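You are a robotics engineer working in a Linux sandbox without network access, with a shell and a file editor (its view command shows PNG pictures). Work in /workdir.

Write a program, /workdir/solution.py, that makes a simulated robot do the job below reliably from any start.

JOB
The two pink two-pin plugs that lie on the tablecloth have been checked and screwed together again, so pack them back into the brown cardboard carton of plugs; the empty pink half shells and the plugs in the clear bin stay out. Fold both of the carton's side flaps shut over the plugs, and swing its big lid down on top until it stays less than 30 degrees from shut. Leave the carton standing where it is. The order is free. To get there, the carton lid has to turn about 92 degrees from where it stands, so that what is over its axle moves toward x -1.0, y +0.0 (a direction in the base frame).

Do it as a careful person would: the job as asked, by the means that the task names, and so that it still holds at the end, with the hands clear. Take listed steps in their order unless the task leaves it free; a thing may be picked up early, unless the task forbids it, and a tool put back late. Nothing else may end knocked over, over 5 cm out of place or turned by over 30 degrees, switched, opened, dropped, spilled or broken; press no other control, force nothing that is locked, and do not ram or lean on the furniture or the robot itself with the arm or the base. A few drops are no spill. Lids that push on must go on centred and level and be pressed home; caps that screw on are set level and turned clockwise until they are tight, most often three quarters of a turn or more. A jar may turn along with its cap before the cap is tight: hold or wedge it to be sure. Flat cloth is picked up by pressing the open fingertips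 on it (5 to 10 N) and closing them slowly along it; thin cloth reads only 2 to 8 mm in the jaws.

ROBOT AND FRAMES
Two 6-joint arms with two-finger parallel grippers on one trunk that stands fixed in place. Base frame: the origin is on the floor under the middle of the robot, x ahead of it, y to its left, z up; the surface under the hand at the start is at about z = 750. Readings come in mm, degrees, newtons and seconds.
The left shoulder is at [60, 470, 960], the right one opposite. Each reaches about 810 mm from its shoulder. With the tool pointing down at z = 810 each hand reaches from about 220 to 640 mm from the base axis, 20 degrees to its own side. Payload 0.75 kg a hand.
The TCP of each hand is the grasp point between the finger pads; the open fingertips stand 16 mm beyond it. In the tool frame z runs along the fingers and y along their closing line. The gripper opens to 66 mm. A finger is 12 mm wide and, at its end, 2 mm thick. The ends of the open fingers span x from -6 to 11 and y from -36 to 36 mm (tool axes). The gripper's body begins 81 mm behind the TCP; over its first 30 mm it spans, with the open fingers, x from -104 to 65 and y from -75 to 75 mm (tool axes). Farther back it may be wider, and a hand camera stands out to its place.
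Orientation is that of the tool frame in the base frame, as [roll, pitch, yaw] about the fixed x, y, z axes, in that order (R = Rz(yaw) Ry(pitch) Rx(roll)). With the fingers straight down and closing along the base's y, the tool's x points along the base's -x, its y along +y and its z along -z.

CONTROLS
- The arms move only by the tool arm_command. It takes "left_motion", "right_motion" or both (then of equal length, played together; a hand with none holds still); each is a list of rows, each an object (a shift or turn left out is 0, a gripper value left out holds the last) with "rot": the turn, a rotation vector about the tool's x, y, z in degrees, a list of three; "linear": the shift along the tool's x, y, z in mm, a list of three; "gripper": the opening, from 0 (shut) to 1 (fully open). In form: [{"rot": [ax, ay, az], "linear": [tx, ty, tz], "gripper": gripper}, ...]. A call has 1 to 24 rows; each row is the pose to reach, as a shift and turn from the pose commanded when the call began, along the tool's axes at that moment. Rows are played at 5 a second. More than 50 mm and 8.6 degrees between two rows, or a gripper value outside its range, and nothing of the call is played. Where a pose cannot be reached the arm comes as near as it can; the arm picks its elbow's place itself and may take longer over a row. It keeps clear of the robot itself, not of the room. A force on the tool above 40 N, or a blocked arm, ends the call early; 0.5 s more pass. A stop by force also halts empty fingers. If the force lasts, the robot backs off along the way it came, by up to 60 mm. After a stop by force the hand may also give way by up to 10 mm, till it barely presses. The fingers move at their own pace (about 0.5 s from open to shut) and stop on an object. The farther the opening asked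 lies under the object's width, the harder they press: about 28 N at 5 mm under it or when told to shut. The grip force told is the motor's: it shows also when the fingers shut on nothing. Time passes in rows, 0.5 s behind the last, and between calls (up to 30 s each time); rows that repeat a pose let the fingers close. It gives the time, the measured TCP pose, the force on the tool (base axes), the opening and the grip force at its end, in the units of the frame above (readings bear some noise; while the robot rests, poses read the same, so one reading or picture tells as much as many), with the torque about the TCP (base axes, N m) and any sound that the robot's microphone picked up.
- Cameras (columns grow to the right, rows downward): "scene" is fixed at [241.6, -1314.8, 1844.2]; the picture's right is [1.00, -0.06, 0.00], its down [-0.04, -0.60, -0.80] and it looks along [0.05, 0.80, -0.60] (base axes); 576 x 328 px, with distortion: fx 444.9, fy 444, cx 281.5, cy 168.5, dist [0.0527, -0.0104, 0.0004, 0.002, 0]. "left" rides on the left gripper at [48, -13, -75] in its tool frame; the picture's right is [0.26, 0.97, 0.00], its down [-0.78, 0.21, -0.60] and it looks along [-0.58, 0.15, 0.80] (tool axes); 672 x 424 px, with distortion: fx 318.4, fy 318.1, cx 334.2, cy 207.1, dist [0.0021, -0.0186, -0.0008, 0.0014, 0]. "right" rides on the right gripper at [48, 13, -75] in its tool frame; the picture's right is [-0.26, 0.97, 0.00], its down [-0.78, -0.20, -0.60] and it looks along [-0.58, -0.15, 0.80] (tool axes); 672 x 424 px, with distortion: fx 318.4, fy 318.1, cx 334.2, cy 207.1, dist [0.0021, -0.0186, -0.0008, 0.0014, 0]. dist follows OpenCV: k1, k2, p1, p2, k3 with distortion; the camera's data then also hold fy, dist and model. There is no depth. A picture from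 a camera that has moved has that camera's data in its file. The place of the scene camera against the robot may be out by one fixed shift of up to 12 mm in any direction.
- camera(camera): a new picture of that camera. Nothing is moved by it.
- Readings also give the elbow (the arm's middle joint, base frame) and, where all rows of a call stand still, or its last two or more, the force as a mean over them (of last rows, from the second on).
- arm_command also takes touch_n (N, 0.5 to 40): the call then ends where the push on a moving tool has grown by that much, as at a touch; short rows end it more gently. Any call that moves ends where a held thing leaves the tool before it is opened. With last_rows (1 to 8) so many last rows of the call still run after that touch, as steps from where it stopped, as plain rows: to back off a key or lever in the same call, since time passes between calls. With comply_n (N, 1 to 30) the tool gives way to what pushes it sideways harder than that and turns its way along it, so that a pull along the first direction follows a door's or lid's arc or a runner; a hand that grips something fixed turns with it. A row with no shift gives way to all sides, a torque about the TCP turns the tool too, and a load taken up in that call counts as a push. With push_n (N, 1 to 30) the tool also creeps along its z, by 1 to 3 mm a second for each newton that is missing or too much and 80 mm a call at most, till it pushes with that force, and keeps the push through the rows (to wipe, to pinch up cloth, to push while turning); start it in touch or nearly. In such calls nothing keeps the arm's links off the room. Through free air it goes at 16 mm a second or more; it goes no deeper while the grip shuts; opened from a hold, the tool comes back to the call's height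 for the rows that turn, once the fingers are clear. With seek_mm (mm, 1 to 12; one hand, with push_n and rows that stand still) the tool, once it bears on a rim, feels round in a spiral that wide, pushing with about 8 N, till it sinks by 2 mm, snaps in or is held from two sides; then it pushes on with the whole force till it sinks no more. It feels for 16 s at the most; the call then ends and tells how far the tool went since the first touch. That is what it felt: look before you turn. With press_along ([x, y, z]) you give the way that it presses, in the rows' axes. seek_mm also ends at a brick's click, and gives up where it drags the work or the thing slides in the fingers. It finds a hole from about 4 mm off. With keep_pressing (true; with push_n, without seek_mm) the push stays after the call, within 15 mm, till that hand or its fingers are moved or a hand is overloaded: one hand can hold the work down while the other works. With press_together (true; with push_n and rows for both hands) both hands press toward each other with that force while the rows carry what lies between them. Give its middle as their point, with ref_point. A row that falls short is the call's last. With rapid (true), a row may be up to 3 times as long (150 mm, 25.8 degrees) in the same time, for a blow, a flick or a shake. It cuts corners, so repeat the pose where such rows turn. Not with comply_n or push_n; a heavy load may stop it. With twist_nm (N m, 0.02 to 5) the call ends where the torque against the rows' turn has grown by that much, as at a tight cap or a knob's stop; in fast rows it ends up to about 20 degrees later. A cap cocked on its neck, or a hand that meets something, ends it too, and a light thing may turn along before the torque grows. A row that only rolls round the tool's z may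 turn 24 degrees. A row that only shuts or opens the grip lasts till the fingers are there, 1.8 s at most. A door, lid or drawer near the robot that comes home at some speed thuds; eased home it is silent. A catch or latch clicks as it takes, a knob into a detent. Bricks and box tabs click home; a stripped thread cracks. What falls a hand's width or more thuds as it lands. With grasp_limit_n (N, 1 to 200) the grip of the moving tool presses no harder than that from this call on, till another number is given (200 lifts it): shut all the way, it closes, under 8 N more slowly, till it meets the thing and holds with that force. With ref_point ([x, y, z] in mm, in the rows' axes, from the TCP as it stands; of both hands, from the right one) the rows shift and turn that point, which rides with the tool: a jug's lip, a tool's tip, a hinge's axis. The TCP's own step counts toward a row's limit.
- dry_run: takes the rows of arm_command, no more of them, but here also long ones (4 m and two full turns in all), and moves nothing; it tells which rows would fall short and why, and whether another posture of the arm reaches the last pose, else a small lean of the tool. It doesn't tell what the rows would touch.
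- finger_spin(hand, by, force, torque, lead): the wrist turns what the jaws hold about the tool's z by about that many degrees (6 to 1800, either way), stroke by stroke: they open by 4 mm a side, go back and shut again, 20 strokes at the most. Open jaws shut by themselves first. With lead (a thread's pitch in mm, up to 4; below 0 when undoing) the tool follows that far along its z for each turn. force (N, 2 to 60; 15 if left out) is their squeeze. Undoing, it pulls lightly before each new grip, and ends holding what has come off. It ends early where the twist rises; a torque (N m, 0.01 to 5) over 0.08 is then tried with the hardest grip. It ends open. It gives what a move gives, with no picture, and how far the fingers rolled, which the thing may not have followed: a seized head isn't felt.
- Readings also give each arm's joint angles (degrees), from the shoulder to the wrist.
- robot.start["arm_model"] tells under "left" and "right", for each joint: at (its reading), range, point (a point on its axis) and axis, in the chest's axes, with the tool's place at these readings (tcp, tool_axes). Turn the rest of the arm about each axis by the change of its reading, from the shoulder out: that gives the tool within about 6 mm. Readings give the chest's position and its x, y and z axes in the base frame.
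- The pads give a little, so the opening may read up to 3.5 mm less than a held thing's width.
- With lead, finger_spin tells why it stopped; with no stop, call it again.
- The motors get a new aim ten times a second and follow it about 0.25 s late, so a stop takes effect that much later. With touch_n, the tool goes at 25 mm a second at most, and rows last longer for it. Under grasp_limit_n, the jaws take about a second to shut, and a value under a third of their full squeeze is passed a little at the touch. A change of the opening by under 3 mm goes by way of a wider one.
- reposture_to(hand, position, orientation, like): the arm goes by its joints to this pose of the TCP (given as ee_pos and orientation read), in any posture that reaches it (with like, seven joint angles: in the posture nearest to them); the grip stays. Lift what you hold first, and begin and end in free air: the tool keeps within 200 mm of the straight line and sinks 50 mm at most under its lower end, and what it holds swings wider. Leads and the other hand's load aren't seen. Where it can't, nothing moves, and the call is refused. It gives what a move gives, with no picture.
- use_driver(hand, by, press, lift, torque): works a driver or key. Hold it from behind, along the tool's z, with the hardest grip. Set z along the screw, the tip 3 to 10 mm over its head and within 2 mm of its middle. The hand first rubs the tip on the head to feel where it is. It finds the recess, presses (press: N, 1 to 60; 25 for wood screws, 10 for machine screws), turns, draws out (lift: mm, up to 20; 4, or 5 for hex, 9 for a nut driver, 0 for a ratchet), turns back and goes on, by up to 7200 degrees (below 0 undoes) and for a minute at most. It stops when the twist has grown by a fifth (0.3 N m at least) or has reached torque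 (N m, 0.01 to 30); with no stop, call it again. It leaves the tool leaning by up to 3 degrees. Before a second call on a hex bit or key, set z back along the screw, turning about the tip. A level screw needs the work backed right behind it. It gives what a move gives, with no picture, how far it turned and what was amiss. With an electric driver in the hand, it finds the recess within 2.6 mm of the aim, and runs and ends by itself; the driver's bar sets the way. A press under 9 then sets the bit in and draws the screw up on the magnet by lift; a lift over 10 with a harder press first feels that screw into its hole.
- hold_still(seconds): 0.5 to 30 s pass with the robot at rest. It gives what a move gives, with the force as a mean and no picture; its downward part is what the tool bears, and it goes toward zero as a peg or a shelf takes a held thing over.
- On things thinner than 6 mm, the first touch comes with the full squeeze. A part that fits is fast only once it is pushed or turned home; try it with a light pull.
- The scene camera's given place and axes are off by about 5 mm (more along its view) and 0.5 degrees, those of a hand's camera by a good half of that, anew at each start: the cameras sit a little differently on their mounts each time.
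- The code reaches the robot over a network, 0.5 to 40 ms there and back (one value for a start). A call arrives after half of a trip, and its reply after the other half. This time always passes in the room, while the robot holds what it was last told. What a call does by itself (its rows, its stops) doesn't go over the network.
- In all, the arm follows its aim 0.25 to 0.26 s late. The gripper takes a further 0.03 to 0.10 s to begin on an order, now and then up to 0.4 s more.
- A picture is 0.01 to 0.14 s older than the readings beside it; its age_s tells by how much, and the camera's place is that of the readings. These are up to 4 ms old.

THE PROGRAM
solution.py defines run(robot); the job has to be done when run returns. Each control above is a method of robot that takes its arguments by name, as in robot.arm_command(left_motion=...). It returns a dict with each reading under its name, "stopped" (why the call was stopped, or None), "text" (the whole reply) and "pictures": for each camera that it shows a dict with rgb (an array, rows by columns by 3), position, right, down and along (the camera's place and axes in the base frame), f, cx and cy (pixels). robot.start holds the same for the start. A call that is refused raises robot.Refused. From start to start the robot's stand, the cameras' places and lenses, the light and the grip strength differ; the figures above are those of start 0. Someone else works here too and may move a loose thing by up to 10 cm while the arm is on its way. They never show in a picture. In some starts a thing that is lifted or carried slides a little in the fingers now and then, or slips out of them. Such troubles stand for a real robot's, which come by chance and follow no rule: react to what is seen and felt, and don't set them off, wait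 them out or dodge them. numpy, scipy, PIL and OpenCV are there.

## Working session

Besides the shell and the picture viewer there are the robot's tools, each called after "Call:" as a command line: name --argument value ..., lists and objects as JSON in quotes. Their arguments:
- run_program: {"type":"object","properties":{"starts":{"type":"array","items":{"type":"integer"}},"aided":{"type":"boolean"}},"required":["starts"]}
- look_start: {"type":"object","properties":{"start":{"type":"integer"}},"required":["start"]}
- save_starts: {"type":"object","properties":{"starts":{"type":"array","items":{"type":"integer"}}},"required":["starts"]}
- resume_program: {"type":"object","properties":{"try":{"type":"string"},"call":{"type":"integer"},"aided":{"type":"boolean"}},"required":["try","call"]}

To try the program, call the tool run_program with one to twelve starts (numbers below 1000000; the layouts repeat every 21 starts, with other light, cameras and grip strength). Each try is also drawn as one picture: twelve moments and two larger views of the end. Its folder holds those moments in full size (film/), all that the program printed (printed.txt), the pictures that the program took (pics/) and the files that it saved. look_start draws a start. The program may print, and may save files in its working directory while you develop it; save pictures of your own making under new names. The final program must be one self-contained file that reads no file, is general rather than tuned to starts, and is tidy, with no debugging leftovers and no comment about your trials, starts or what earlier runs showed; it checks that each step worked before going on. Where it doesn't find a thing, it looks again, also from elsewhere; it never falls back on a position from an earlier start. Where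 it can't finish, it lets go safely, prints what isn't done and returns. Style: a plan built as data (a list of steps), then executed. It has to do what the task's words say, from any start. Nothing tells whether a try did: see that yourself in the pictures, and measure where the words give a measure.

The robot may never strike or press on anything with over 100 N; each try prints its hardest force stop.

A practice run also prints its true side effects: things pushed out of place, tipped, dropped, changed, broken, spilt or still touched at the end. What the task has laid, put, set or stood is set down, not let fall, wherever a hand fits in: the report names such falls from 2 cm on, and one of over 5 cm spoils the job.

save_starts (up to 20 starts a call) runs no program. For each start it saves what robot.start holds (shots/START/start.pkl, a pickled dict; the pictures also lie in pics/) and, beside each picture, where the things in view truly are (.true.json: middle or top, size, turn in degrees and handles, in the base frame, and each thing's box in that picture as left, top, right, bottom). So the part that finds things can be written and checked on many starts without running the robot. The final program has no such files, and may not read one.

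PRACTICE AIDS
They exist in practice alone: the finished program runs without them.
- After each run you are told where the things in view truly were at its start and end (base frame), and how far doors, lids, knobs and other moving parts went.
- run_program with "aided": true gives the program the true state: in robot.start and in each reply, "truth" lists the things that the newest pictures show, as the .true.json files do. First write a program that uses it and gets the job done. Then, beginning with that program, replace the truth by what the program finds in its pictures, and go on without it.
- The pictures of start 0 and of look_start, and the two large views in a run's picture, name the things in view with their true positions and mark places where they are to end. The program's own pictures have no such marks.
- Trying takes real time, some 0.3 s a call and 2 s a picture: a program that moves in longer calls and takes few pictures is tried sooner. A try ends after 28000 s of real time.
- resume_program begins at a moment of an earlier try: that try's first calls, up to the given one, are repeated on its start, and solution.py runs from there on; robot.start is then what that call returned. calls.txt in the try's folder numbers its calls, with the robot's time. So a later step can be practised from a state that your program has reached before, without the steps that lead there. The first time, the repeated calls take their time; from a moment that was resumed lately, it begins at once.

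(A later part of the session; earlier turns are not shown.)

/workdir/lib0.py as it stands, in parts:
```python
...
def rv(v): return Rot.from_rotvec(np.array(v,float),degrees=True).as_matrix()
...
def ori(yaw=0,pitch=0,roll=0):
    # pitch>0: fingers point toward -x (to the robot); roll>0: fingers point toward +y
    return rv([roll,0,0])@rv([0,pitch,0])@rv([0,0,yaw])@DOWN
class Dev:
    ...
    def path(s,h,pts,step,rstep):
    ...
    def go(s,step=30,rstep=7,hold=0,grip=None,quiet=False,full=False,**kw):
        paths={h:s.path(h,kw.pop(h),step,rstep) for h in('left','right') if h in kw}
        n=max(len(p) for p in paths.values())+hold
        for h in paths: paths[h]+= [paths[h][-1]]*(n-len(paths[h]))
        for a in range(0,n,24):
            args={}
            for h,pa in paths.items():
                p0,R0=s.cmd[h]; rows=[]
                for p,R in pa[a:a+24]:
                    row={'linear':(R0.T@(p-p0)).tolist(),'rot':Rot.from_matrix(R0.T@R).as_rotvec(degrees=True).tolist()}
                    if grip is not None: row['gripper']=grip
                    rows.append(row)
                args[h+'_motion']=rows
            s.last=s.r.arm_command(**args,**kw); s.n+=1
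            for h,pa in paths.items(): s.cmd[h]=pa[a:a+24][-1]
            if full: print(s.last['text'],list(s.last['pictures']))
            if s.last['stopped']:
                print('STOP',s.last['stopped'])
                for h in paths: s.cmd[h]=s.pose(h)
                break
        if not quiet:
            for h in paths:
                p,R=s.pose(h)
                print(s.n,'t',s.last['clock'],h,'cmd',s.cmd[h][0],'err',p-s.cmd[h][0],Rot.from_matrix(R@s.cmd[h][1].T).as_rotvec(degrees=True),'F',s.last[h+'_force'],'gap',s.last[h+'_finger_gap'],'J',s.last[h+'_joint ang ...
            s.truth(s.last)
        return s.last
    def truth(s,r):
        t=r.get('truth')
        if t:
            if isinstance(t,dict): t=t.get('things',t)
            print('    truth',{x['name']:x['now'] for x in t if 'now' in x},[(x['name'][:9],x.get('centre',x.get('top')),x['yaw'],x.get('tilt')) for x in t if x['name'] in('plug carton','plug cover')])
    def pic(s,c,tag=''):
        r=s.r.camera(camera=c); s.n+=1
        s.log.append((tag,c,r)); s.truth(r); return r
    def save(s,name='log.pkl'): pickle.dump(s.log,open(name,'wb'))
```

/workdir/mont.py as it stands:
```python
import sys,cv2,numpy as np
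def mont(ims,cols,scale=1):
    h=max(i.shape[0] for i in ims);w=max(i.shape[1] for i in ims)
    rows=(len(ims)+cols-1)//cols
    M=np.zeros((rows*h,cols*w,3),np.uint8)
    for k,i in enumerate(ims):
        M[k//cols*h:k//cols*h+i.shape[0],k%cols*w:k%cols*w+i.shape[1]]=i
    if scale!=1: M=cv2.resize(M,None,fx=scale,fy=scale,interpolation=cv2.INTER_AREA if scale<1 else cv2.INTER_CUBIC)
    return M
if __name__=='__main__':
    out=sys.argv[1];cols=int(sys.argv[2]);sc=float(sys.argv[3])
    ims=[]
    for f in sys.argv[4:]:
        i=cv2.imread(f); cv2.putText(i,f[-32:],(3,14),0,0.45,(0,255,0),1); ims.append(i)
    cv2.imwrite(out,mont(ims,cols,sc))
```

View /workdir/v/a.png

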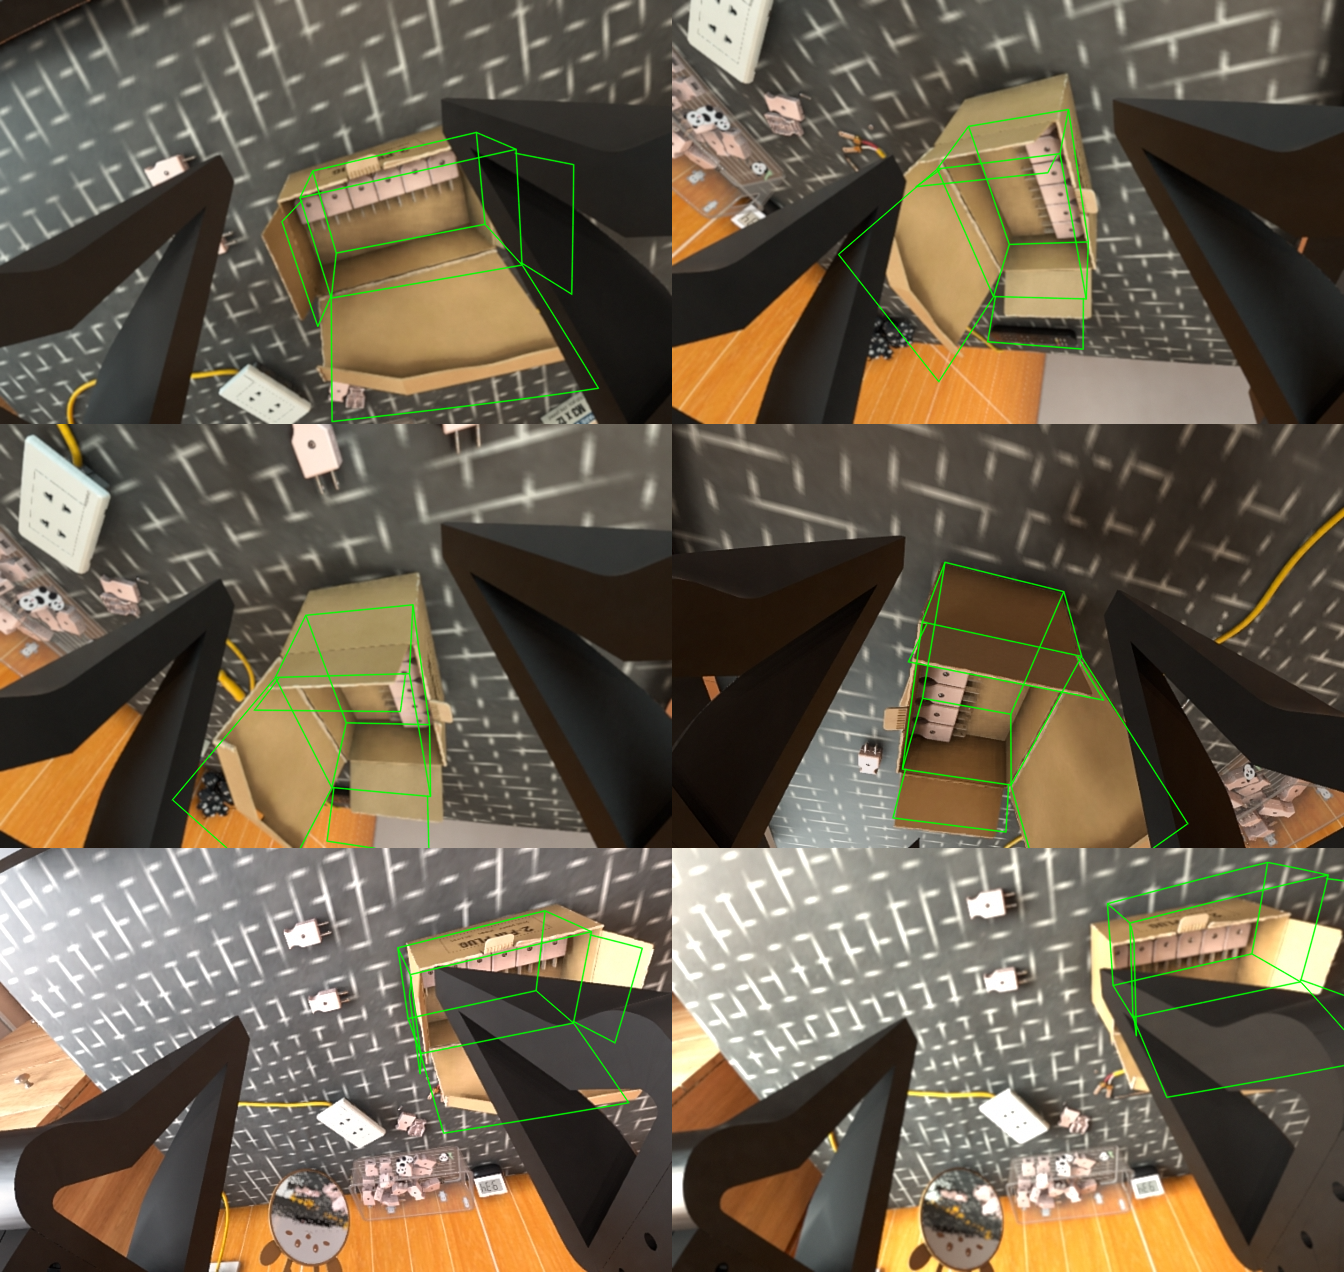

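```bash
cd /workdir; cat >> lib0.py <<'E'
class Kin:
    def __init__(s,start,h):
        m=start['arm_model'][h]; idx=[i for i,a in enumerate(m['axis']) if np.linalg.norm(a)>.5]
        C=np.array(start['chest axes'],float).T; c=np.array(start['chest position'],float)
        s.idx=idx; s.q0=np.array(m['at'])[idx]; s.lim=np.array(m['range'])[idx]
        s.pt=np.array(m['point'])[idx]@C.T+c; s.ax=np.array(m['axis'])[idx]@C.T; s.ax/=np.linalg.norm(s.ax,axis=1)[:,None]
        s.p0=C@np.array(m['tcp'])+c; s.R0=Rot.from_matrix(C@np.array(m['tool_axes']).T).as_matrix()
    def fk(s,q,jac=False):
        R=np.eye(3);t=np.zeros(3);A=[];P=[]
        for a,p,d in zip(s.ax,s.pt,np.array(q)-s.q0):
            A.append(R@a);P.append(R@p+t)
            r=rv(a*d); t=t+R@(p-r@p); R=R@r
        p=R@s.p0+t;A=np.array(A)
        if jac: return p,R@s.R0,np.vstack([np.cross(A,p-np.array(P)).T*np.pi/180,A.T])
        return p,R@s.R0
    def ik(s,p,R,q=None):
        q=np.array(s.q0 if q is None else q,float)
        for i in range(40):
            pc,Rc,J=s.fk(q,True); e=np.r_[p-pc,Rot.from_matrix(R@Rc.T).as_rotvec(degrees=True)]
            if np.abs(e).max()<.05: break
            dq=np.linalg.solve(J.T@J+1e-3*np.eye(6),J.T@e); dq*=min(1,20/np.abs(dq).max())
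            q=np.clip(q+dq,s.lim[:,0],s.lim[:,1]); q[2]=max(q[2],13)
        return q,np.abs(e).max()
E
python3 - <<'E'
exec(open('lib0.py').read())
st=pickle.load(open('shots/4/start.pkl','rb'))
K=Kin(st,'right');L=Kin(st,'left')
print(K.fk(K.q0), st['right_ee_pos'])
print(K.fk([52.3, 52.6, 13.3, 14.8, 122.3, 59.2])[0],[342.4, -34.1, 1024.8])
print(K.fk([33.0, 18.5, 108.4, -10.8, 41.7, -49.8])[0],np.array([450,-222,790])+[-13.9,-33.2,61.2])
for y0 in(-50,0,50):
  for nm,p,R in [('flap',(454,y0-130,880),ori(90,-10,20)),('flap2',(454,y0-60,845),ori(90,-10,20)),('lid',(570,y0-60,930),ori(90,-10,45)),('lid2',(420,y0-30,860),ori(90,-10,45)),('place',(430,y0,815),ori(90,-0,20))]:
    print(y0,nm,*K.ik(np.array(p,float),R))
E
```

```text
(array([ 300.9, -187.4, 1104.7]), array([[-1., -0., -0.],
       [-0.,  1., -0.],
       [ 0., -0., -1.]])) [301.0, -187.2, 1104.3]
[ 342.4  -34.3 1024.9] [342.4, -34.1, 1024.8]
[ 436.  -255.5  851.6] [ 436.1 -255.2  851.2]
-50 flap [ 31.8  21.4  99.2  17.1  41.3 -67.6] 0.022717081655088123
-50 flap2 [ 39.2  31.4  89.8  13.8  39.1 -58.3] 0.0032195007988491398
-50 lid [ 24.9  39.5  66.9  45.9  51.  -83.6] 0.00029569655339400924
-50 lid2 [  37.7   26.9  105.3   72.7   27.7 -109.4] 0.04853081404189652
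-50 place [ 43.6  42.1  75.7  18.9  49.7 -57.2] 0.0060061677365581545
0 flap [ 37.2  26.1  91.4  13.8  43.1 -59.5] 0.003982671943504101
0 flap2 [ 43.7  37.1  79.4  10.4  42.9 -51. ] 9.1989647503514e-05
0 lid [ 29.7  44.9  57.   41.8  51.1 -75.3] 9.685436772398087e-05
0 lid2 [ 42.8  31.5  96.7  65.8  25.5 -97.9] 0.0003478953061556051
0 place [ 47.4  49.4  61.7  16.4  55.1 -50.5] 0.0007079143864103798
50 flap [ 41.9  31.6  81.8  10.7  46.1 -52.4] 0.00018654860804398957
50 flap2 [ 47.6  44.   66.3   7.6  48.3 -44.7] 0.04082937555402566
50 lid [ 34.   52.8  42.   36.4  53.9 -65.5] 0.017446781785338317
50 lid2 [ 47.2  37.   86.3  55.5  24.8 -83.8] 0.01799923328871955
50 place [ 50.7  59.9  40.8  13.9  64.2 -43.8] 0.0071940889951633835
```

```bash
cd /workdir; python3 - <<'E'
s=open('lib0.py').read()
s=s.replace("""            if s.last['stopped']:
                print('STOP',s.last['stopped'])""","""            short=[l for l in s.last['text'].split('\\n') if 'reach' in l or 'short' in l]
            if s.last['stopped'] or short:
                print('STOP',s.last['stopped'],short)""")
s=s.replace("""'J',s.last[h+'_joint angles'])""","""'tip',p+16*R[:,2])""")
s=s.replace("""            print('    truth',{x['name']:x['now'] for x in t if 'now' in x},[(x['name'][:9],x.get('centre',x.get('top')),x['yaw'],x.get('tilt')) for x in t if x['name'] in('plug carton','plug cover')])""",
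"""            m=str({x['name'].replace('carton ','')[:6]:x['now'] for x in t if 'now' in x})+str([x['pivot'] for x in t if x['name']=='carton lid'])+str([(x['centre'],x['yaw'],x.get('tilt')) for x in t if x['name'] in('plug cover',)])
            if m!=getattr(s,'lastm',''): print('    truth',m)
            s.lastm=m""")
s+='''
def tip(p,R): return (np.array(p,float)-16*R[:,2],R)
'''
open('lib0.py','w').write(s)
E
cat > e2.py <<'E'
def run(robot):
    d=Dev(robot); y0=0
    R=ori(90,0,15); L=ori(-90,0,-15)
    d.go(right=[tip([445,y0-160,950],R)],left=[tip([445,y0+170,950],L)],grip=0,hold=1); d.pic('scene')
    for h,s,Q,l in(('right',-1,R,43),('left',1,L,54)):
        def P(inn,z): return tip([445,y0+s*(91.5-inn),842+z],Q)
        d.go(**{h:[P(-40,30)]},hold=1); d.pic(h); d.pic('scene')
        d.go(**{h:[P(15,25)]},step=8,hold=1); d.pic(h); d.pic('scene')
        d.go(**{h:[P(25,10)]},step=5,hold=1); d.pic('scene')
        d.go(**{h:[P(25,0)]},step=5,hold=1); d.pic(h); d.pic('scene')
        d.go(**{h:[P(10,70)]},step=10,hold=5); d.pic(h); d.pic('scene')
        robot.hold_still(seconds=5); d.pic('scene')
        d.go(**{h:[P(-30,60),P(-30,30),P(15,25),P(25,0),P(25,-15)]},step=8,hold=1); d.pic(h); d.pic('scene')
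        d.go(**{h:[P(10,70)]},step=10,hold=5); d.pic(h); d.pic('scene')
        robot.hold_still(seconds=5); d.pic('scene')
        d.go(**{h:[P(-70,110)]},step=20,hold=1)
    d.save()
E
cat lib0.py e2.py > solution.py
```

```text
(no output)
```

Call:
run_program --starts '[4]' --aided true

```text
start 4: the program ran to its end; ended at 66 s after 52 calls; force stops 0; side effects: none; picture: runs/004_start4/film.png
truly, at the start (base frame, mm): upper-row plug middle [450.0, -222.0, 754.0], turned 0.0 degrees; upper-row plug middle [350.0, -222.0, 754.0], turned 0.0 degrees; narrow carton flap middle [454.0, -97.0, 863.0], turned to 103.2 degrees (shut 0.0, open 120.0); wide carton flap middle [453.0, 99.0, 868.0], turned to 105.4 degrees (shut 0.0, open 120.0); carton lid middle [528.0, 2.0, 900.0], turned to 106.6 degrees (shut 0.0, open 150.0); carton lock tab middle [391.0, -9.0, 843.0], turned to 165.1 degrees (shut 0.0, open 120.0); new pink plug middle [429.0, 68.0, 795.0], turned -90.0 degrees; new pink plug middle [429.0, 40.0, 795.0], turned -90.0 degrees; new pink plug middle [429.0, 12.0, 795.0], turned -90.0 degrees; plug cover middle [350.0, -222.0, 762.0], turned 0.0 degrees; new pink plug middle [430.0, -16.0, 795.0], turned -90.0 degrees; new pink plug middle [430.0, -74.0, 795.0], turned -90.0 degrees; plug pin middle [344.0, -199.0, 757.0], turned 0.0 degrees; plug pin middle [356.0, -199.0, 757.0], turned 0.0 degrees; new pink plug middle [430.0, -45.0, 795.0], turned -90.0 degrees; cardboard divider middle [453.0, -1.0, 786.0], turned -90.0 degrees
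truly, at the end (base frame, mm): upper-row plug middle [450.0, -222.0, 754.0], turned 0.0 degrees; upper-row plug middle [350.0, -222.0, 754.0], turned 0.0 degrees; narrow carton flap middle [455.0, -70.0, 842.0], turned to -0.0 degrees (shut 0.0, open 120.0); wide carton flap middle [453.0, 64.0, 842.0], turned to -0.0 degrees (shut 0.0, open 120.0); carton lid middle [528.0, 3.0, 900.0], turned to 106.7 degrees (shut 0.0, open 150.0); carton lock tab middle [392.0, -10.0, 843.0], turned to 165.1 degrees (shut 0.0, open 120.0); plug cover middle [450.0, -222.0, 762.0], turned 0.0 degrees; new pink plug middle [430.0, 12.0, 795.0], turned -89.0 degrees; new pink plug middle [430.0, -17.0, 795.0], turned -89.0 degrees; plug cover middle [350.0, -222.0, 762.0], turned 0.0 degrees; plug carton middle [455.0, 0.0, 796.0], turned -89.0 degrees; hex nut middle [646.0, -89.0, 751.0], turned -75.0 degrees; red wire root middle [660.0, -65.0, 753.0], turned to -0.0 degrees (shut -90.0, open 90.0); stripped lead end middle [656.0, -54.0, 753.0], turned -75.0 degrees; white wire root middle [665.0, -63.0, 753.0], turned to 0.0 degrees (shut -90.0, open 90.0); red wire middle [670.0, -73.0, 753.0], turned to -0.0 degrees (shut -90.0, open 90.0)
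truly, parts that move: narrow carton flap turns from 0 (shut) to 120 (open) degrees: 103.2 at the start, -0 to 103.2 on the way, -0 at the end; wide carton flap turns from 0 (shut) to 120 (open) degrees: 105.4 at the start, -0 to 105.4 on the way, -0 at the end; carton lid turns from 0 (shut) to 150 (open) degrees: 106.6 at the start, 106.6 to 106.7 on the way, 106.7 at the end; carton lock tab turns from 0 (shut) to 120 (open) degrees: 165.1 at the start, 165.1 to 165.1 on the way, 165.1 at the end; red wire root turns from -90 (shut) to 90 (open) degrees: -0 at the start, -0 to -0 on the way, -0 at the end; white wire root turns from -90 (shut) to 90 (open) degrees: 0 at the start, 0 to 0 on the way, 0 at the end; red wire turns from -90 (shut) to 90 (open) degrees: -0 at the start, -0 to -0 on the way, -0 at the end
 0)]
    truth {'narrow': -0.0, 'wide f': 105.4, 'lid': 106.7, 'lock t': 165.1, 'red wi': -0.0}[[510.0, 0.0, 843.0]][([450.0, -222.0, 762.0], 0.0, 0), ([350.0, -222.0, 762.0], 0.0, 0)]
29 t 38.2 left cmd [445.   80.6 882.5] err [-0.5  0.8  3.2] [-0.5  0.1  0.1] F [-16.0, 14.9, -3.3] gap 0.1 tip [444.5  77.1 870.3]
    truth {'narrow': -0.0, 'wide f': 53.8, 'lid': 106.7, 'lock t': 165.1, 'red wi': -0.0}[[510.0, 0.0, 843.0]][([450.0, -222.0, 762.0], 0.0, 0), ([350.0, -222.0, 762.0], 0.0, 0)]
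32 t 39.8 left cmd [445.   70.6 867.5] err [-1.3  1.6  3.6] [-0.3  0.4 -0. ] F [-14.3, 14.9, 0.1] gap 0.1 tip [443.6  68.  855.7]
    truth {'narrow': -0.0, 'wide f': 22.9, 'lid': 106.7, 'lock t': 165.1, 'red wi': -0.0}[[510.0, 0.0, 843.0]][([450.0, -222.0, 762.0], 0.0, 0), ([350.0, -222.0, 762.0], 0.0, 0)]
34 t 41.0 left cmd [445.   70.6 857.5] err [ 1.5 -0.3  7.5] [-0.6 -0.2  0.2] F [0.6, -0.1, 4.9] gap 0.1 tip [446.6  66.  849.6]
    truth {'narrow': -0.0, 'wide f': 9.1, 'lid': 106.7, 'lock t': 165.1, 'red wi': -0.0}[[510.0, 0.0, 843.0]][([450.0, -222.0, 762.0], 0.0, 0), ([350.0, -222.0, 762.0], 0.0, 0)]
    truth {'narrow': -0.0, 'wide f': 9.0, 'lid': 106.7, 'lock t': 165.1, 'red wi': -0.0}[[510.0, 0.0, 843.0]][([450.0, -222.0, 762.0], 0.0, 0), ([350.0, -222.0, 762.0], 0.0, 0)]
37 t 44.2 left cmd [445.   85.6 927.5] err [ -4.2   0.3 -17.6] [ 0.9  1.7 -0.4] F [-1.2, 1.1, -7.7] gap 0.1 tip [440.3  82.  894.4]
    truth {'narrow': -0.0, 'wide f': 8.1, 'lid': 106.7, 'lock t': 165.1}[[510.0, 0.0, 843.0]][([450.0, -222.0, 762.0], 0.0, 0), ([350.0, -222.0, 762.0], 0.0, 0)]
41 t 55.0 left cmd [445.   70.6 842.5] err [ 3.5 -0.  19. ] [-1.1 -0.7  0.3] F [-4.8, 7.3, 16.9] gap 0.1 tip [448.7  66.2 846.1]
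    truth {'narrow': -0.0, 'wide f': -0.0, 'lid': 106.7, 'lock t': 165.1, 'red wi': -0.0}[[513.0, -3.0, 843.0]][([450.0, -222.0, 762.0], 0.0, 0), ([350.0, -222.0, 762.0], 0.0, 0)]
44 t 58.4 left cmd [445.   85.6 927.5] err [ -3.1   0.2 -18.4] [ 1.   1.7 -0.4] F [-0.5, -1.0, -7.4] gap 0.1 tip [441.4  81.9 893.6]
    truth {'narrow': -0.0, 'wide f': -0.0, 'lid': 106.7, 'lock t': 165.1}[[511.0, 0.0, 843.0]][([450.0, -222.0, 762.0], 0.0, 0), ([350.0, -222.0, 762.0], 0.0, 0)]
48 t 65.7 left cmd [445.  165.6 967.5] err [  1.3  -2.5 -12.1] [ 0.3  1.2 -0. ] F [15.8, -12.3, -1.3] gap 0.1 tip [446.  159.  939.9]
    truth {'narrow': -0.0, 'wide f': -0.0, 'lid': 106.7, 'lock t': 165.1, 'red wi': -0.0}[[511.0, 0.0, 843.0]][([450.0, -222.0, 762.0], 0.0, 0), ([350.0, -222.0, 762.0], 0.0, 0)]
```

```bash
cd /workdir; sed 's/\[(\[450.*//; s/, .lock t.*}//' runs/004_start4/printed.txt | uniq | head -24 | cut -c1-200
```

```text
1 t 3.5 left cmd [445.  174.1 965.5] err [-2.4  0.2  3.7] [-0.4  0.1 -0.1] F [-12.5, 6.0, -1.9] gap 0.1 tip [442.6 170.1 953.8]
1 t 3.5 right cmd [ 445.  -164.1  965.5] err [-2.4 -0.7  1.9] [-0.1  0.2 -0.1] F [-14.0, -9.3, -2.6] gap 0.0 tip [ 442.6 -160.7  951.9]
    truth {'narrow': 103.2, 'wide f': 105.4, 'lid': 106.6[[510.0, 0.0, 843.0]]
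3 t 4.9 right cmd [ 445.  -135.6  887.5] err [ 0.4 -0.7  7. ] [ 0.3 -0.5 -0.2] F [4.0, 2.3, 6.4] gap 0.0 tip [ 445.5 -132.1  879.1]
    truth {'narrow': 103.2, 'wide f': 105.4, 'lid': 106.6[[510.0, 0.0, 843.0]]
6 t 7.1 right cmd [445.  -80.6 882.5] err [-0.6 -1.1  2.1] [ 0.1 -0.1 -0.2] F [-15.5, -14.1, -0.9] gap 0.0 tip [444.4 -77.5 869.2]
    truth {'narrow': 54.0, 'wide f': 105.4, 'lid': 106.6[[510.0, 0.0, 843.0]]
    truth {'narrow': 53.9, 'wide f': 105.4, 'lid': 106.6[[510.0, 0.0, 843.0]]
9 t 8.7 right cmd [445.  -70.6 867.5] err [-1.2 -2.2  2. ] [-0.1  0.2 -0. ] F [-14.7, -14.4, 1.5] gap 0.0 tip [443.8 -68.7 854. ]
    truth {'narrow': 28.1, 'wide f': 105.4, 'lid': 106.6[[510.0, 0.0, 843.0]]
11 t 9.9 right cmd [445.  -70.6 857.5] err [ 1.1 -0.1  3.5] [-0.  -0.1 -0.3] F [-6.7, -5.7, 3.7] gap 0.0 tip [446.1 -66.6 845.5]
    truth {'narrow': 12.4, 'wide f': 105.4, 'lid': 106.6[[510.0, 0.0, 843.0]]
14 t 13.1 right cmd [445.  -85.6 927.5] err [ -2.7  -0.2 -19.4] [-1.3  1.6  0.1] F [1.4, 1.9, -7.4] gap 0.0 tip [441.9 -82.  892.6]
    truth {'narrow': 11.6, 'wide f': 105.4, 'lid': 106.6[[510.0, 0.0, 843.0]]
18 t 23.9 right cmd [445.  -70.6 842.5] err [ 2.8  0.8 12.9] [ 0.5 -0.6 -0.5] F [1.4, 0.3, 13.6] gap 0.0 tip [448.  -65.5 840. ]
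    truth {'narrow': -0.0, 'wide f': 105.4, 'lid': 106.7[[511.0, 1.0, 843.0]]
21 t 27.3 right cmd [445.  -85.6 927.5] err [ -1.7  -1.5 -19.1] [-1.3  1.5  0.1] F [-1.4, -0.9, -8.0] gap 0.0 tip [442.9 -83.3 892.9]
    truth {'narrow': -0.0, 'wide f': 105.4, 'lid': 106.7[[510.0, 0.0, 843.0]]
25 t 34.6 right cmd [ 445.  -165.6  967.5] err [  1.3   2.5 -13.1] [-0.6  1.  -0.2] F [16.3, 11.2, 0.0] gap 0.0 tip [ 446.1 -159.1  938.9]
    truth {'narrow': -0.0, 'wide f': 105.4, 'lid': 106.7[[510.0, 0.0, 843.0]]
26 t 36.0 left cmd [445.  135.6 887.5] err [1.4 0.2 7. ] [-0.6 -0.3 -0.1] F [-0.2, 1.3, 6.0] gap 0.1 tip [446.5 131.5 879.1]
    truth {'narrow': -0.0, 'wide f': 105.4, 'lid': 106.7[[510.0, 0.0, 843.0]]
29 t 38.2 left cmd [445.   80.6 882.5] err [-0.5  0.8  3.2] [-0.5  0.1  0.1] F [-16.0, 14.9, -3.3] gap 0.1 tip [444.5  77.1 870.3]
    truth {'narrow': -0.0, 'wide f': 53.8, 'lid': 106.7[[510.0, 0.0, 843.0]]
```

View /workdir/runs/004_start4/film.png

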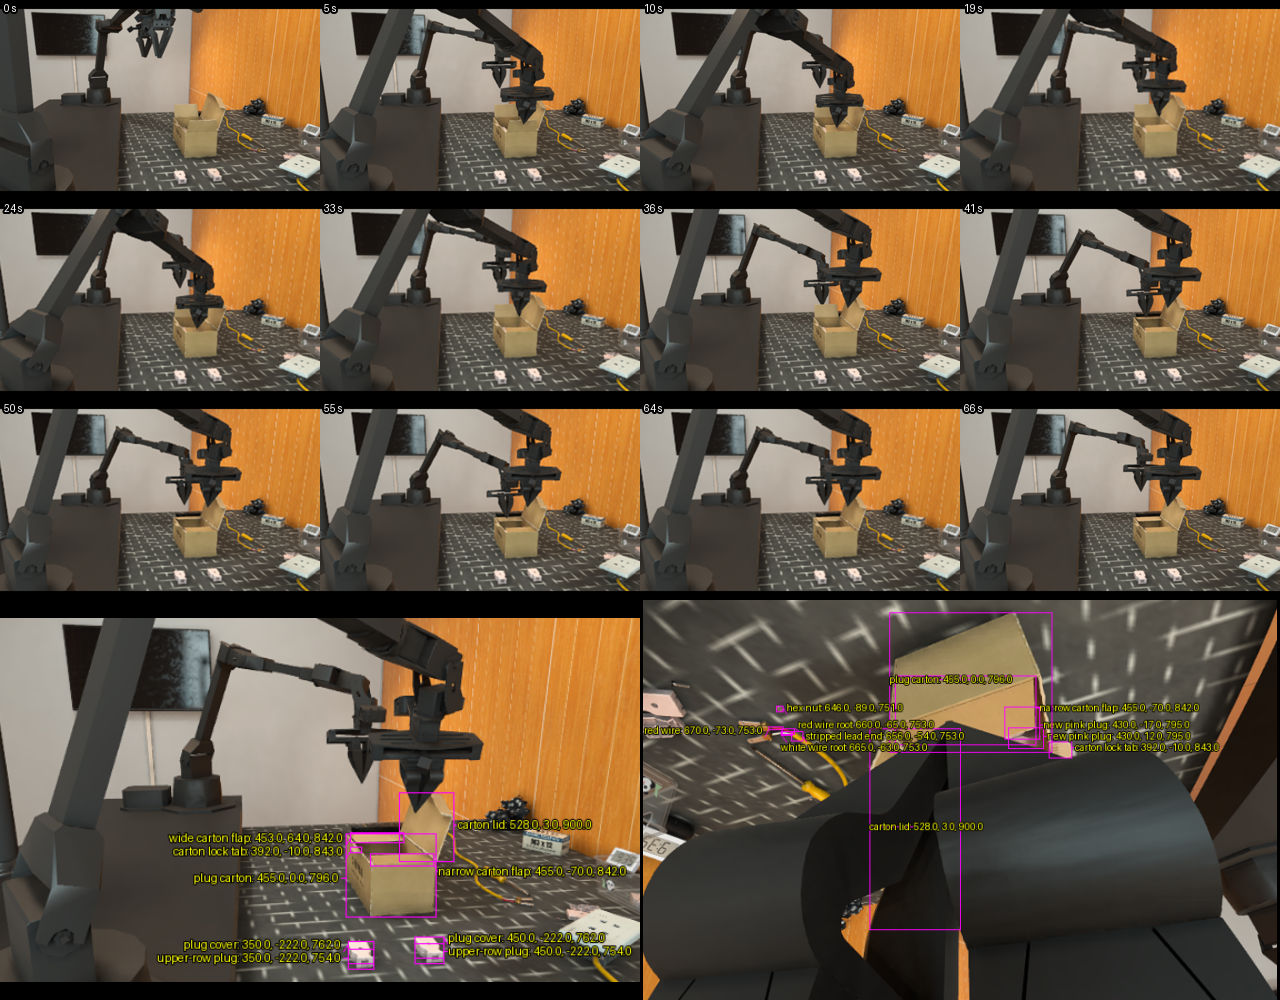

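```bash
cd /workdir; cat > e3.py <<'E'
def run(robot):
    d=Dev(robot); y0=0
    R=ori(90,-5,35)
    d.go(left=[tip([380,y0+260,1000],ori(-90,0,-15))],right=[tip([450,y0-160,990],R)],hold=1)
    d.go(right=[tip([450,y0-160,990],R)],hold=2,grip=1);d.pic('right')
    d.go(right=[tip([570,y0-150,990],R),tip([570,y0-50,970],R),tip([565,y0-50,922],R)],hold=1,grip=0);d.pic('scene');d.pic('right')
    def P(a,r=85): return tip([510-r*np.cos(np.radians(a)),y0-50,843+r*np.sin(np.radians(a))],R)
    for a in (105,90,75,60,45,35,25):
        d.go(right=[P(a)],step=6,hold=1);d.pic('scene')
    d.go(right=[P(60,100)],step=10,hold=5);d.pic('scene')
    for a in (25,18,12,6,0,-6):
        d.go(right=[P(a)],step=6,hold=1);d.pic('scene')
    d.go(right=[P(60,120)],step=10,hold=5);d.pic('scene')
    robot.hold_still(seconds=10);d.pic('scene')
    d.go(right=[tip([440,y0-170,930],R)],hold=2,grip=1);d.pic('right');d.pic('scene')
    d.save()
E
cat lib0.py e3.py > solution.py
```

```text
(no output)
```

Call:
resume_program --try "004_start4" --call 52 --aided true

```text
start 4: the program ran to its end; ended at 111 s after 41 calls; force stops 0; side effects: none; picture: runs/005_start4/film.png
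truly, at the start (base frame, mm): upper-row plug middle [450.0, -222.0, 754.0], turned 0.0 degrees; upper-row plug middle [350.0, -222.0, 754.0], turned 0.0 degrees; narrow carton flap middle [454.0, -97.0, 863.0], turned to 103.2 degrees (shut 0.0, open 120.0); wide carton flap middle [453.0, 99.0, 868.0], turned to 105.4 degrees (shut 0.0, open 120.0); carton lid middle [528.0, 2.0, 900.0], turned to 106.6 degrees (shut 0.0, open 150.0); carton lock tab middle [391.0, -9.0, 843.0], turned to 165.1 degrees (shut 0.0, open 120.0); new pink plug middle [429.0, 68.0, 795.0], turned -90.0 degrees; new pink plug middle [429.0, 40.0, 795.0], turned -90.0 degrees; new pink plug middle [429.0, 12.0, 795.0], turned -90.0 degrees; plug cover middle [350.0, -222.0, 762.0], turned 0.0 degrees; new pink plug middle [430.0, -16.0, 795.0], turned -90.0 degrees; new pink plug middle [430.0, -74.0, 795.0], turned -90.0 degrees; plug pin middle [344.0, -199.0, 757.0], turned 0.0 degrees; plug pin middle [356.0, -199.0, 757.0], turned 0.0 degrees; new pink plug middle [430.0, -45.0, 795.0], turned -90.0 degrees; cardboard divider middle [453.0, -1.0, 786.0], turned -90.0 degrees
truly, at the end (base frame, mm): upper-row plug middle [450.0, -222.0, 754.0], turned 0.0 degrees; upper-row plug middle [350.0, -222.0, 754.0], turned 0.0 degrees; narrow carton flap middle [455.0, -70.0, 842.0], turned to -0.0 degrees (shut 0.0, open 120.0); wide carton flap middle [454.0, 64.0, 842.0], turned to -0.0 degrees (shut 0.0, open 120.0); carton lid middle [454.0, 1.0, 858.0], turned to 13.3 degrees (shut 0.0, open 150.0); new pink plug middle [431.0, -75.0, 795.0], turned -90.0 degrees; plug cover middle [450.0, -222.0, 762.0], turned 0.0 degrees; plug pin middle [444.0, -199.0, 757.0], turned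 0.0 degrees; plug pin middle [456.0, -199.0, 757.0], turned 0.0 degrees; carton lock tab middle [392.0, -10.0, 843.0], turned to 165.1 degrees (shut 0.0, open 120.0); plug cover middle [350.0, -222.0, 762.0], turned 0.0 degrees; plug pin middle [356.0, -199.0, 757.0], turned 0.0 degrees; plug pin middle [344.0, -199.0, 757.0], turned 0.0 degrees; new pink plug middle [431.0, -17.0, 795.0], turned -90.0 degrees; cardboard divider middle [455.0, -2.0, 786.0], turned -90.0 degrees; plug carton middle [455.0, -1.0, 796.0], turned -90.0 degrees
truly, parts that move: narrow carton flap turns from 0 (shut) to 120 (open) degrees: 103.2 at the start, -0 to 103.2 on the way, -0 at the end; wide carton flap turns from 0 (shut) to 120 (open) degrees: 105.4 at the start, -0 to 105.4 on the way, -0 at the end; carton lid turns from 0 (shut) to 150 (open) degrees: 106.6 at the start, 13.1 to 106.7 on the way, 13.3 at the end; carton lock tab turns from 0 (shut) to 120 (open) degrees: 165.1 at the start, 165.1 to 165.1 on the way, 165.1 at the end; red wire root turns from -90 (shut) to 90 (open) degrees: -0 at the start, -0 to -0 on the way, -0 at the end; white wire root turns from -90 (shut) to 90 (open) degrees: 0 at the start, 0 to 0 on the way, 0 at the end; red wire turns from -90 (shut) to 90 (open) degrees: -0 at the start, -0 to -0 on the way, -0 at the end
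]
19 t 82.9 right cmd [431.6 -59.1 892. ] err [ 0.3 -1.6 -4.7] [-0.5  0.4  0.4] F [14.5, 11.3, -2.1] gap 0.0 tip [433.1 -51.7 874.2]
    truth {'narrow': -0.0, 'wide f': -0.0, 'lid': 20.8, 'lock t': 165.1}[[511.0, -1.0, 843.0]][([450.0, -222.0, 762.0], 0.0, 0)]
21 t 85.6 right cmd [458.6 -59.1 942.7] err [-3.2 -0.9 -9.5] [-0.7  0.7  0.8] F [-2.8, -1.2, -8.7] gap 0.0 tip [456.5 -51.  920. ]
    truth {'narrow': -0.0, 'wide f': -0.0, 'lid': 20.5, 'lock t': 165.1}[[511.0, -1.0, 843.0]][([450.0, -222.0, 762.0], 0.0, 0)]
23 t 88.4 right cmd [431.6 -59.1 892. ] err [ 0.7 -1.8 -1.8] [-0.4  0.3  0.4] F [14.5, 9.8, -1.5] gap 0.0 tip [433.6 -51.8 877.1]
25 t 89.6 right cmd [427.8 -59.1 882.3] err [ 2.  -0.9  4.1] [-0.1 -0.2  0.5] F [11.1, 8.0, -0.1] gap 0.0 tip [431.2 -50.9 873.3]
    truth {'narrow': -0.0, 'wide f': -0.0, 'lid': 19.6, 'lock t': 165.1}[[511.0, -1.0, 843.0]][([450.0, -222.0, 762.0], 0.0, 0)]
27 t 90.7 right cmd [425.5 -59.1 873.7] err [ 2.4 -0.3  8.8] [ 0.4 -0.7  0.3] F [6.9, 3.5, 3.1] gap 0.0 tip [429.4 -50.2 869.5]
    truth {'narrow': -0.0, 'wide f': -0.0, 'lid': 16.8, 'lock t': 165.1}[[511.0, -1.0, 843.0]][([450.0, -222.0, 762.0], 0.0, 0)]
29 t 91.9 right cmd [424.1 -59.1 864.9] err [ 3.2  0.3 15.4] [ 0.8 -1.1  0.4] F [3.6, 2.4, 5.5] gap 0.0 tip [428.9 -49.5 867.4]
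    truth {'narrow': -0.0, 'wide f': -0.0, 'lid': 15.3, 'lock t': 165.1}[[511.0, -1.0, 843.0]][([450.0, -222.0, 762.0], 0.0, 0)]
31 t 93.1 right cmd [423.6 -59.1 856.1] err [ 4.   1.3 20.8] [ 1.3 -1.4  0.4] F [3.6, 1.0, 10.3] gap 0.0 tip [429.3 -48.4 864.1]
    truth {'narrow': -0.0, 'wide f': -0.0, 'lid': 13.2, 'lock t': 165.1}[[511.0, -1.0, 843.0]][([450.0, -222.0, 762.0], 0.0, 0)]
33 t 94.2 right cmd [424.1 -59.1 847.2] err [ 5.4  3.5 29.1] [ 2.  -2.1  0.3] F [1.2, -1.8, 14.5] gap 0.0 tip [431.3 -46.  863.6]
    truth {'narrow': -0.0, 'wide f': -0.0, 'lid': 13.1, 'lock t': 165.1}[[511.0, -1.0, 843.0]][([450.0, -222.0, 762.0], 0.0, 0)]
35 t 98.2 right cmd [448.6 -59.1 960. ] err [-2.2 -1.3 -9.2] [-0.8  0.7  0.7] F [-1.7, -0.1, -8.5] gap 0.0 tip [447.5 -51.4 937.6]
    truth {'narrow': -0.0, 'wide f': -0.0, 'lid': 13.3, 'lock t': 165.1}[[511.0, -1.0, 843.0]][([450.0, -222.0, 762.0], 0.0, 0)]
38 t 110.7 right cmd [ 438.6 -179.1  943.1] err [-0.5  1.4 -2.3] [0.  0.2 0.2] F [15.1, 8.1, -3.2] gap 65.9 tip [ 439.4 -168.6  927.7]
    truth {'narrow': -0.0, 'wide f': -0.0, 'lid': 13.3, 'lock t': 165.1}[[511.0, -1.0, 843.0]][([450.0, -222.0, 762.0], 0.0, 0), ([350.0, -222.0, 762.0], 0.0, 0)]
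```

```bash
cd /workdir; sed 's/\[(\[450.*//; s/, .lock t.*}//' runs/005_start4/printed.txt | uniq | head -22 | cut -c1-200; ls runs/005_start4/pics/*right.png; python3 mont.py v/b.png 2 1 $(ls runs/005_start4/pics/*right.png | tail -3) $(ls runs/005_start4/pics/*scene.png | tail -1)
```

```text
1 t 67.3 left cmd [ 380.   264.1 1015.5] err [-0.4  0.6  3.8] [-0.5 -0.4  0.3] F [13.1, -6.9, 1.6] gap 0.1 tip [ 379.7  260.4 1003.9]
1 t 67.3 right cmd [ 448.6 -169.1 1003.1] err [-1.4 -0.1 -2.6] [-0.2  0.4  0.3] F [15.9, 9.1, 1.5] gap 0.0 tip [ 448.5 -160.1  987.4]
    truth {'narrow': -0.0, 'wide f': -0.0, 'lid': 106.7[[511.0, -1.0, 843.0]]
2 t 68.9 right cmd [ 448.6 -169.1 1003.1] err [-1.5 -0.2 -2.5] [-0.2  0.3  0.4] F [12.2, 6.2, 0.1] gap 65.8 tip [ 448.4 -160.2  987.5]
4 t 71.9 right cmd [563.6 -59.1 935.1] err [-0.9 -2.8  5.4] [ 0.  -0.   0.3] F [-2.1, -2.0, 0.0] gap 0.0 tip [564.  -52.8 927.4]
    truth {'narrow': -0.0, 'wide f': -0.0, 'lid': 106.7[[511.0, -1.0, 843.0]][]
7 t 73.9 right cmd [530.6 -59.1 938.2] err [  1.1  -1.2 -10.2] [-0.7  0.9  0.2] F [24.4, 16.2, 0.5] gap 0.0 tip [532.9 -51.3 914.8]
    truth {'narrow': -0.0, 'wide f': -0.0, 'lid': 94.7[[511.0, -1.0, 843.0]][]
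9 t 75.4 right cmd [508.6 -59.1 941.1] err [ 0.5 -1.  -9.3] [-0.7  0.8  0.5] F [22.3, 13.9, 0.2] gap 0.0 tip [510.2 -51.1 918.6]
    truth {'narrow': -0.0, 'wide f': -0.0, 'lid': 81.7[[511.0, -1.0, 843.0]]
11 t 77.0 right cmd [486.6 -59.1 938.2] err [ 0.7 -0.9 -7.8] [-0.7  0.7  0.4] F [20.3, 14.3, -2.0] gap 0.0 tip [488.5 -51.  917.2]
    truth {'narrow': -0.0, 'wide f': -0.0, 'lid': 69.0[[511.0, -1.0, 843.0]]
13 t 78.6 right cmd [466.1 -59.1 929.7] err [ 0.7 -2.  -7.1] [-0.7  0.7  0.4] F [18.3, 12.8, -2.4] gap 0.0 tip [468.  -52.1 909.4]
    truth {'narrow': -0.0, 'wide f': -0.0, 'lid': 55.7[[511.0, -1.0, 843.0]]
    truth {'narrow': -0.0, 'wide f': -0.0, 'lid': 55.6[[511.0, -1.0, 843.0]]
15 t 80.1 right cmd [448.5 -59.1 916.2] err [ 1.1 -1.3 -6.6] [-0.6  0.6  0.3] F [17.4, 12.4, -1.8] gap 0.0 tip [450.8 -51.4 896.4]
    truth {'narrow': -0.0, 'wide f': -0.0, 'lid': 40.6[[511.0, -1.0, 843.0]]
17 t 81.5 right cmd [439.  -59.1 904.8] err [ 0.2 -1.9 -6.4] [-0.6  0.6  0.4] F [16.4, 12.0, -3.1] gap 0.0 tip [440.4 -52.  885.2]
    truth {'narrow': -0.0, 'wide f': -0.0, 'lid': 30.0[[511.0, -1.0, 843.0]]
19 t 82.9 right cmd [431.6 -59.1 892. ] err [ 0.3 -1.6 -4.7] [-0.5  0.4  0.4] F [14.5, 11.3, -2.1] gap 0.0 tip [433.1 -51.7 874.2]
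    truth {'narrow': -0.0, 'wide f': -0.0, 'lid': 20.8[[511.0, -1.0, 843.0]]
21 t 85.6 right cmd [458.6 -59.1 942.7] err [-3.2 -0.9 -9.5] [-0.7  0.7  0.8] F [-2.8, -1.2, -8.7] gap 0.0 tip [456.5 -51.  920. ]
runs/005_start4/pics/067_right.png
runs/005_start4/pics/070_right.png
runs/005_start4/pics/105_right.png
```

View /workdir/v/b.png

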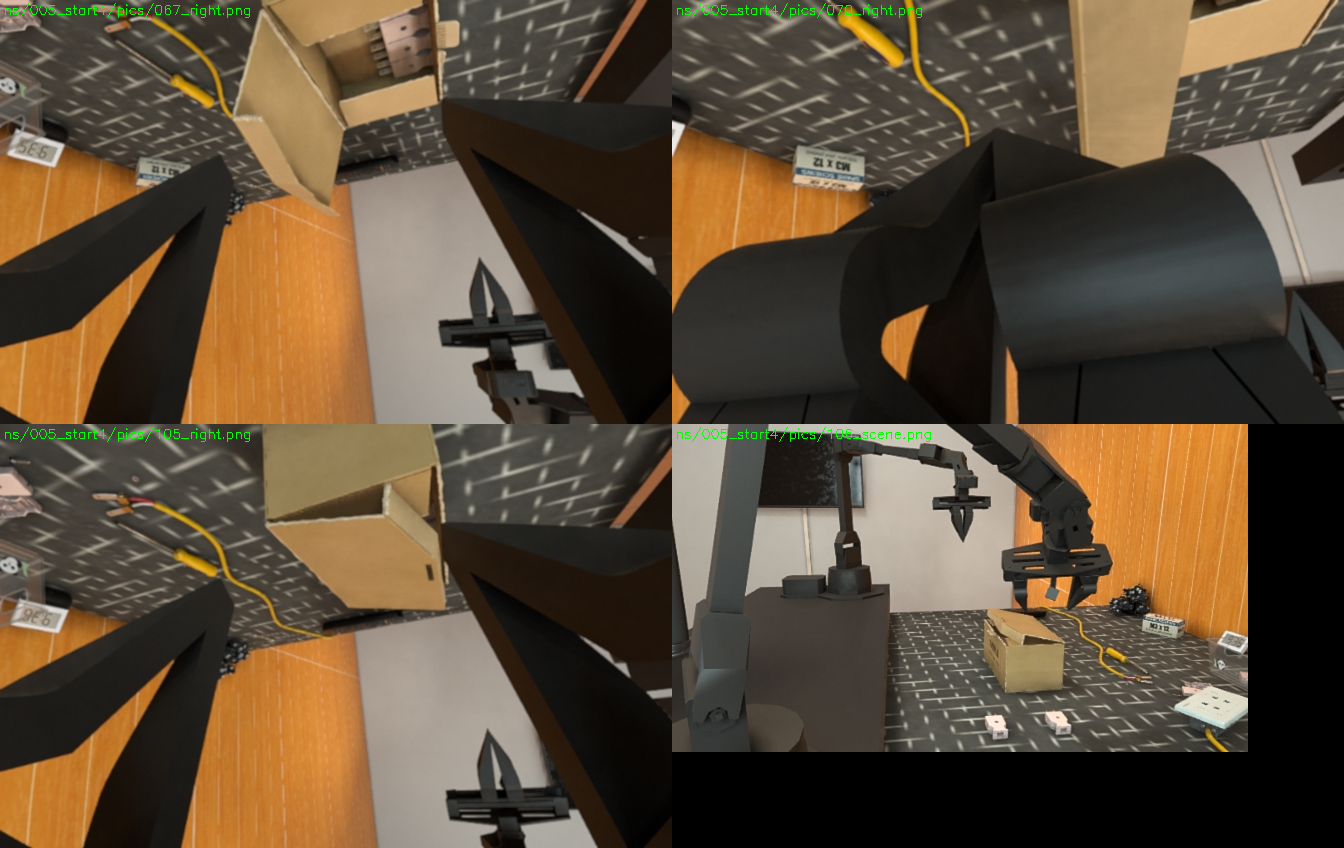

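```bash
cd /workdir; cat > e4.py <<'E'
def run(robot):
    d=Dev(robot); y0=[t['pivot'][1] for t in robot.start['truth'] if t['name']=='carton lid'][0]
    K={h:Kin(robot.start,h) for h in('left','right')}
    for c in('scene','left','right'): d.log.append(('start',c,robot.start))
    def pic(h,tag):
        r=d.pic(h,tag); r.update({k:v for k,v in d.last.items() if k not in r})
    def view(h,R,target,dist,tag,a=0.0):
        ray=R@rv([0,a,0])@np.array([-.52,-.15 if h=='right' else .15,.84]); 
        p=np.array(target)-ray*dist-R@np.array([48,13 if h=='right' else -13,-75])
        q=np.array(d.last[h+'_joint angles'])[K[h].idx]
        for pp,RR in d.path(h,[(p,R)],30,7):
            q,e=K[h].ik(pp,RR,q)
            if e>.5 or q[2]<18 or q[4]>118: print('skip',h,tag,p); return
        d.go(**{h:[(p,R)]},hold=1); pic(h,tag)
    C=[454,y0,830]
    d.go(left=[([300,330,1050],ori())],hold=1)
    for k,(yaw,pit,rol,dist) in enumerate([(0,0,10,330),(0,0,10,270),(0,-20,5,300),(45,0,0,340),(45,0,0,270),(90,0,0,340),(90,10,-10,300),(90,0,15,330),(90,0,15,260),(90,-5,35,300),(120,0,0,320)]):
        view('right',ori(yaw,pit,rol),C,dist,f'c{k}')
    R=ori(90,0,15)
    for x in(450,350):
        for k,z in enumerate((900,860,820,795)):
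            d.go(right=[tip([x,y0-222,z-16],R)],hold=1); pic('right',f'p{x}_{k}')
        d.go(right=[tip([x,y0-222,900],R)],hold=1)
    d.go(right=[([330,-300,1050],ori())],hold=1)
    for k,(yaw,pit,rol,dist) in enumerate([(0,0,-10,330),(-45,0,0,340),(-45,0,0,270),(-90,0,0,340),(-90,10,10,300),(-90,0,-15,330),(-90,0,-15,260),(-120,0,0,320)]):
        view('left',ori(yaw,pit,rol),C,dist,f'c{k}')
    d.go(left=[([300,230,1050],ori(-90,0,-20))],hold=1)
    d.go(left=[([300,190,1000],ori(-90,0,-50))],right=[([300,-60,960],ori())],hold=1); pic('left','hand0');pic('scene','hand0')
    d.go(right=[([300,-60,960],ori(90))],hold=1); pic('left','hand1');pic('scene','hand1')
    d.save()
E
cat lib0.py e4.py > solution.py
```

```text
(no output)
```

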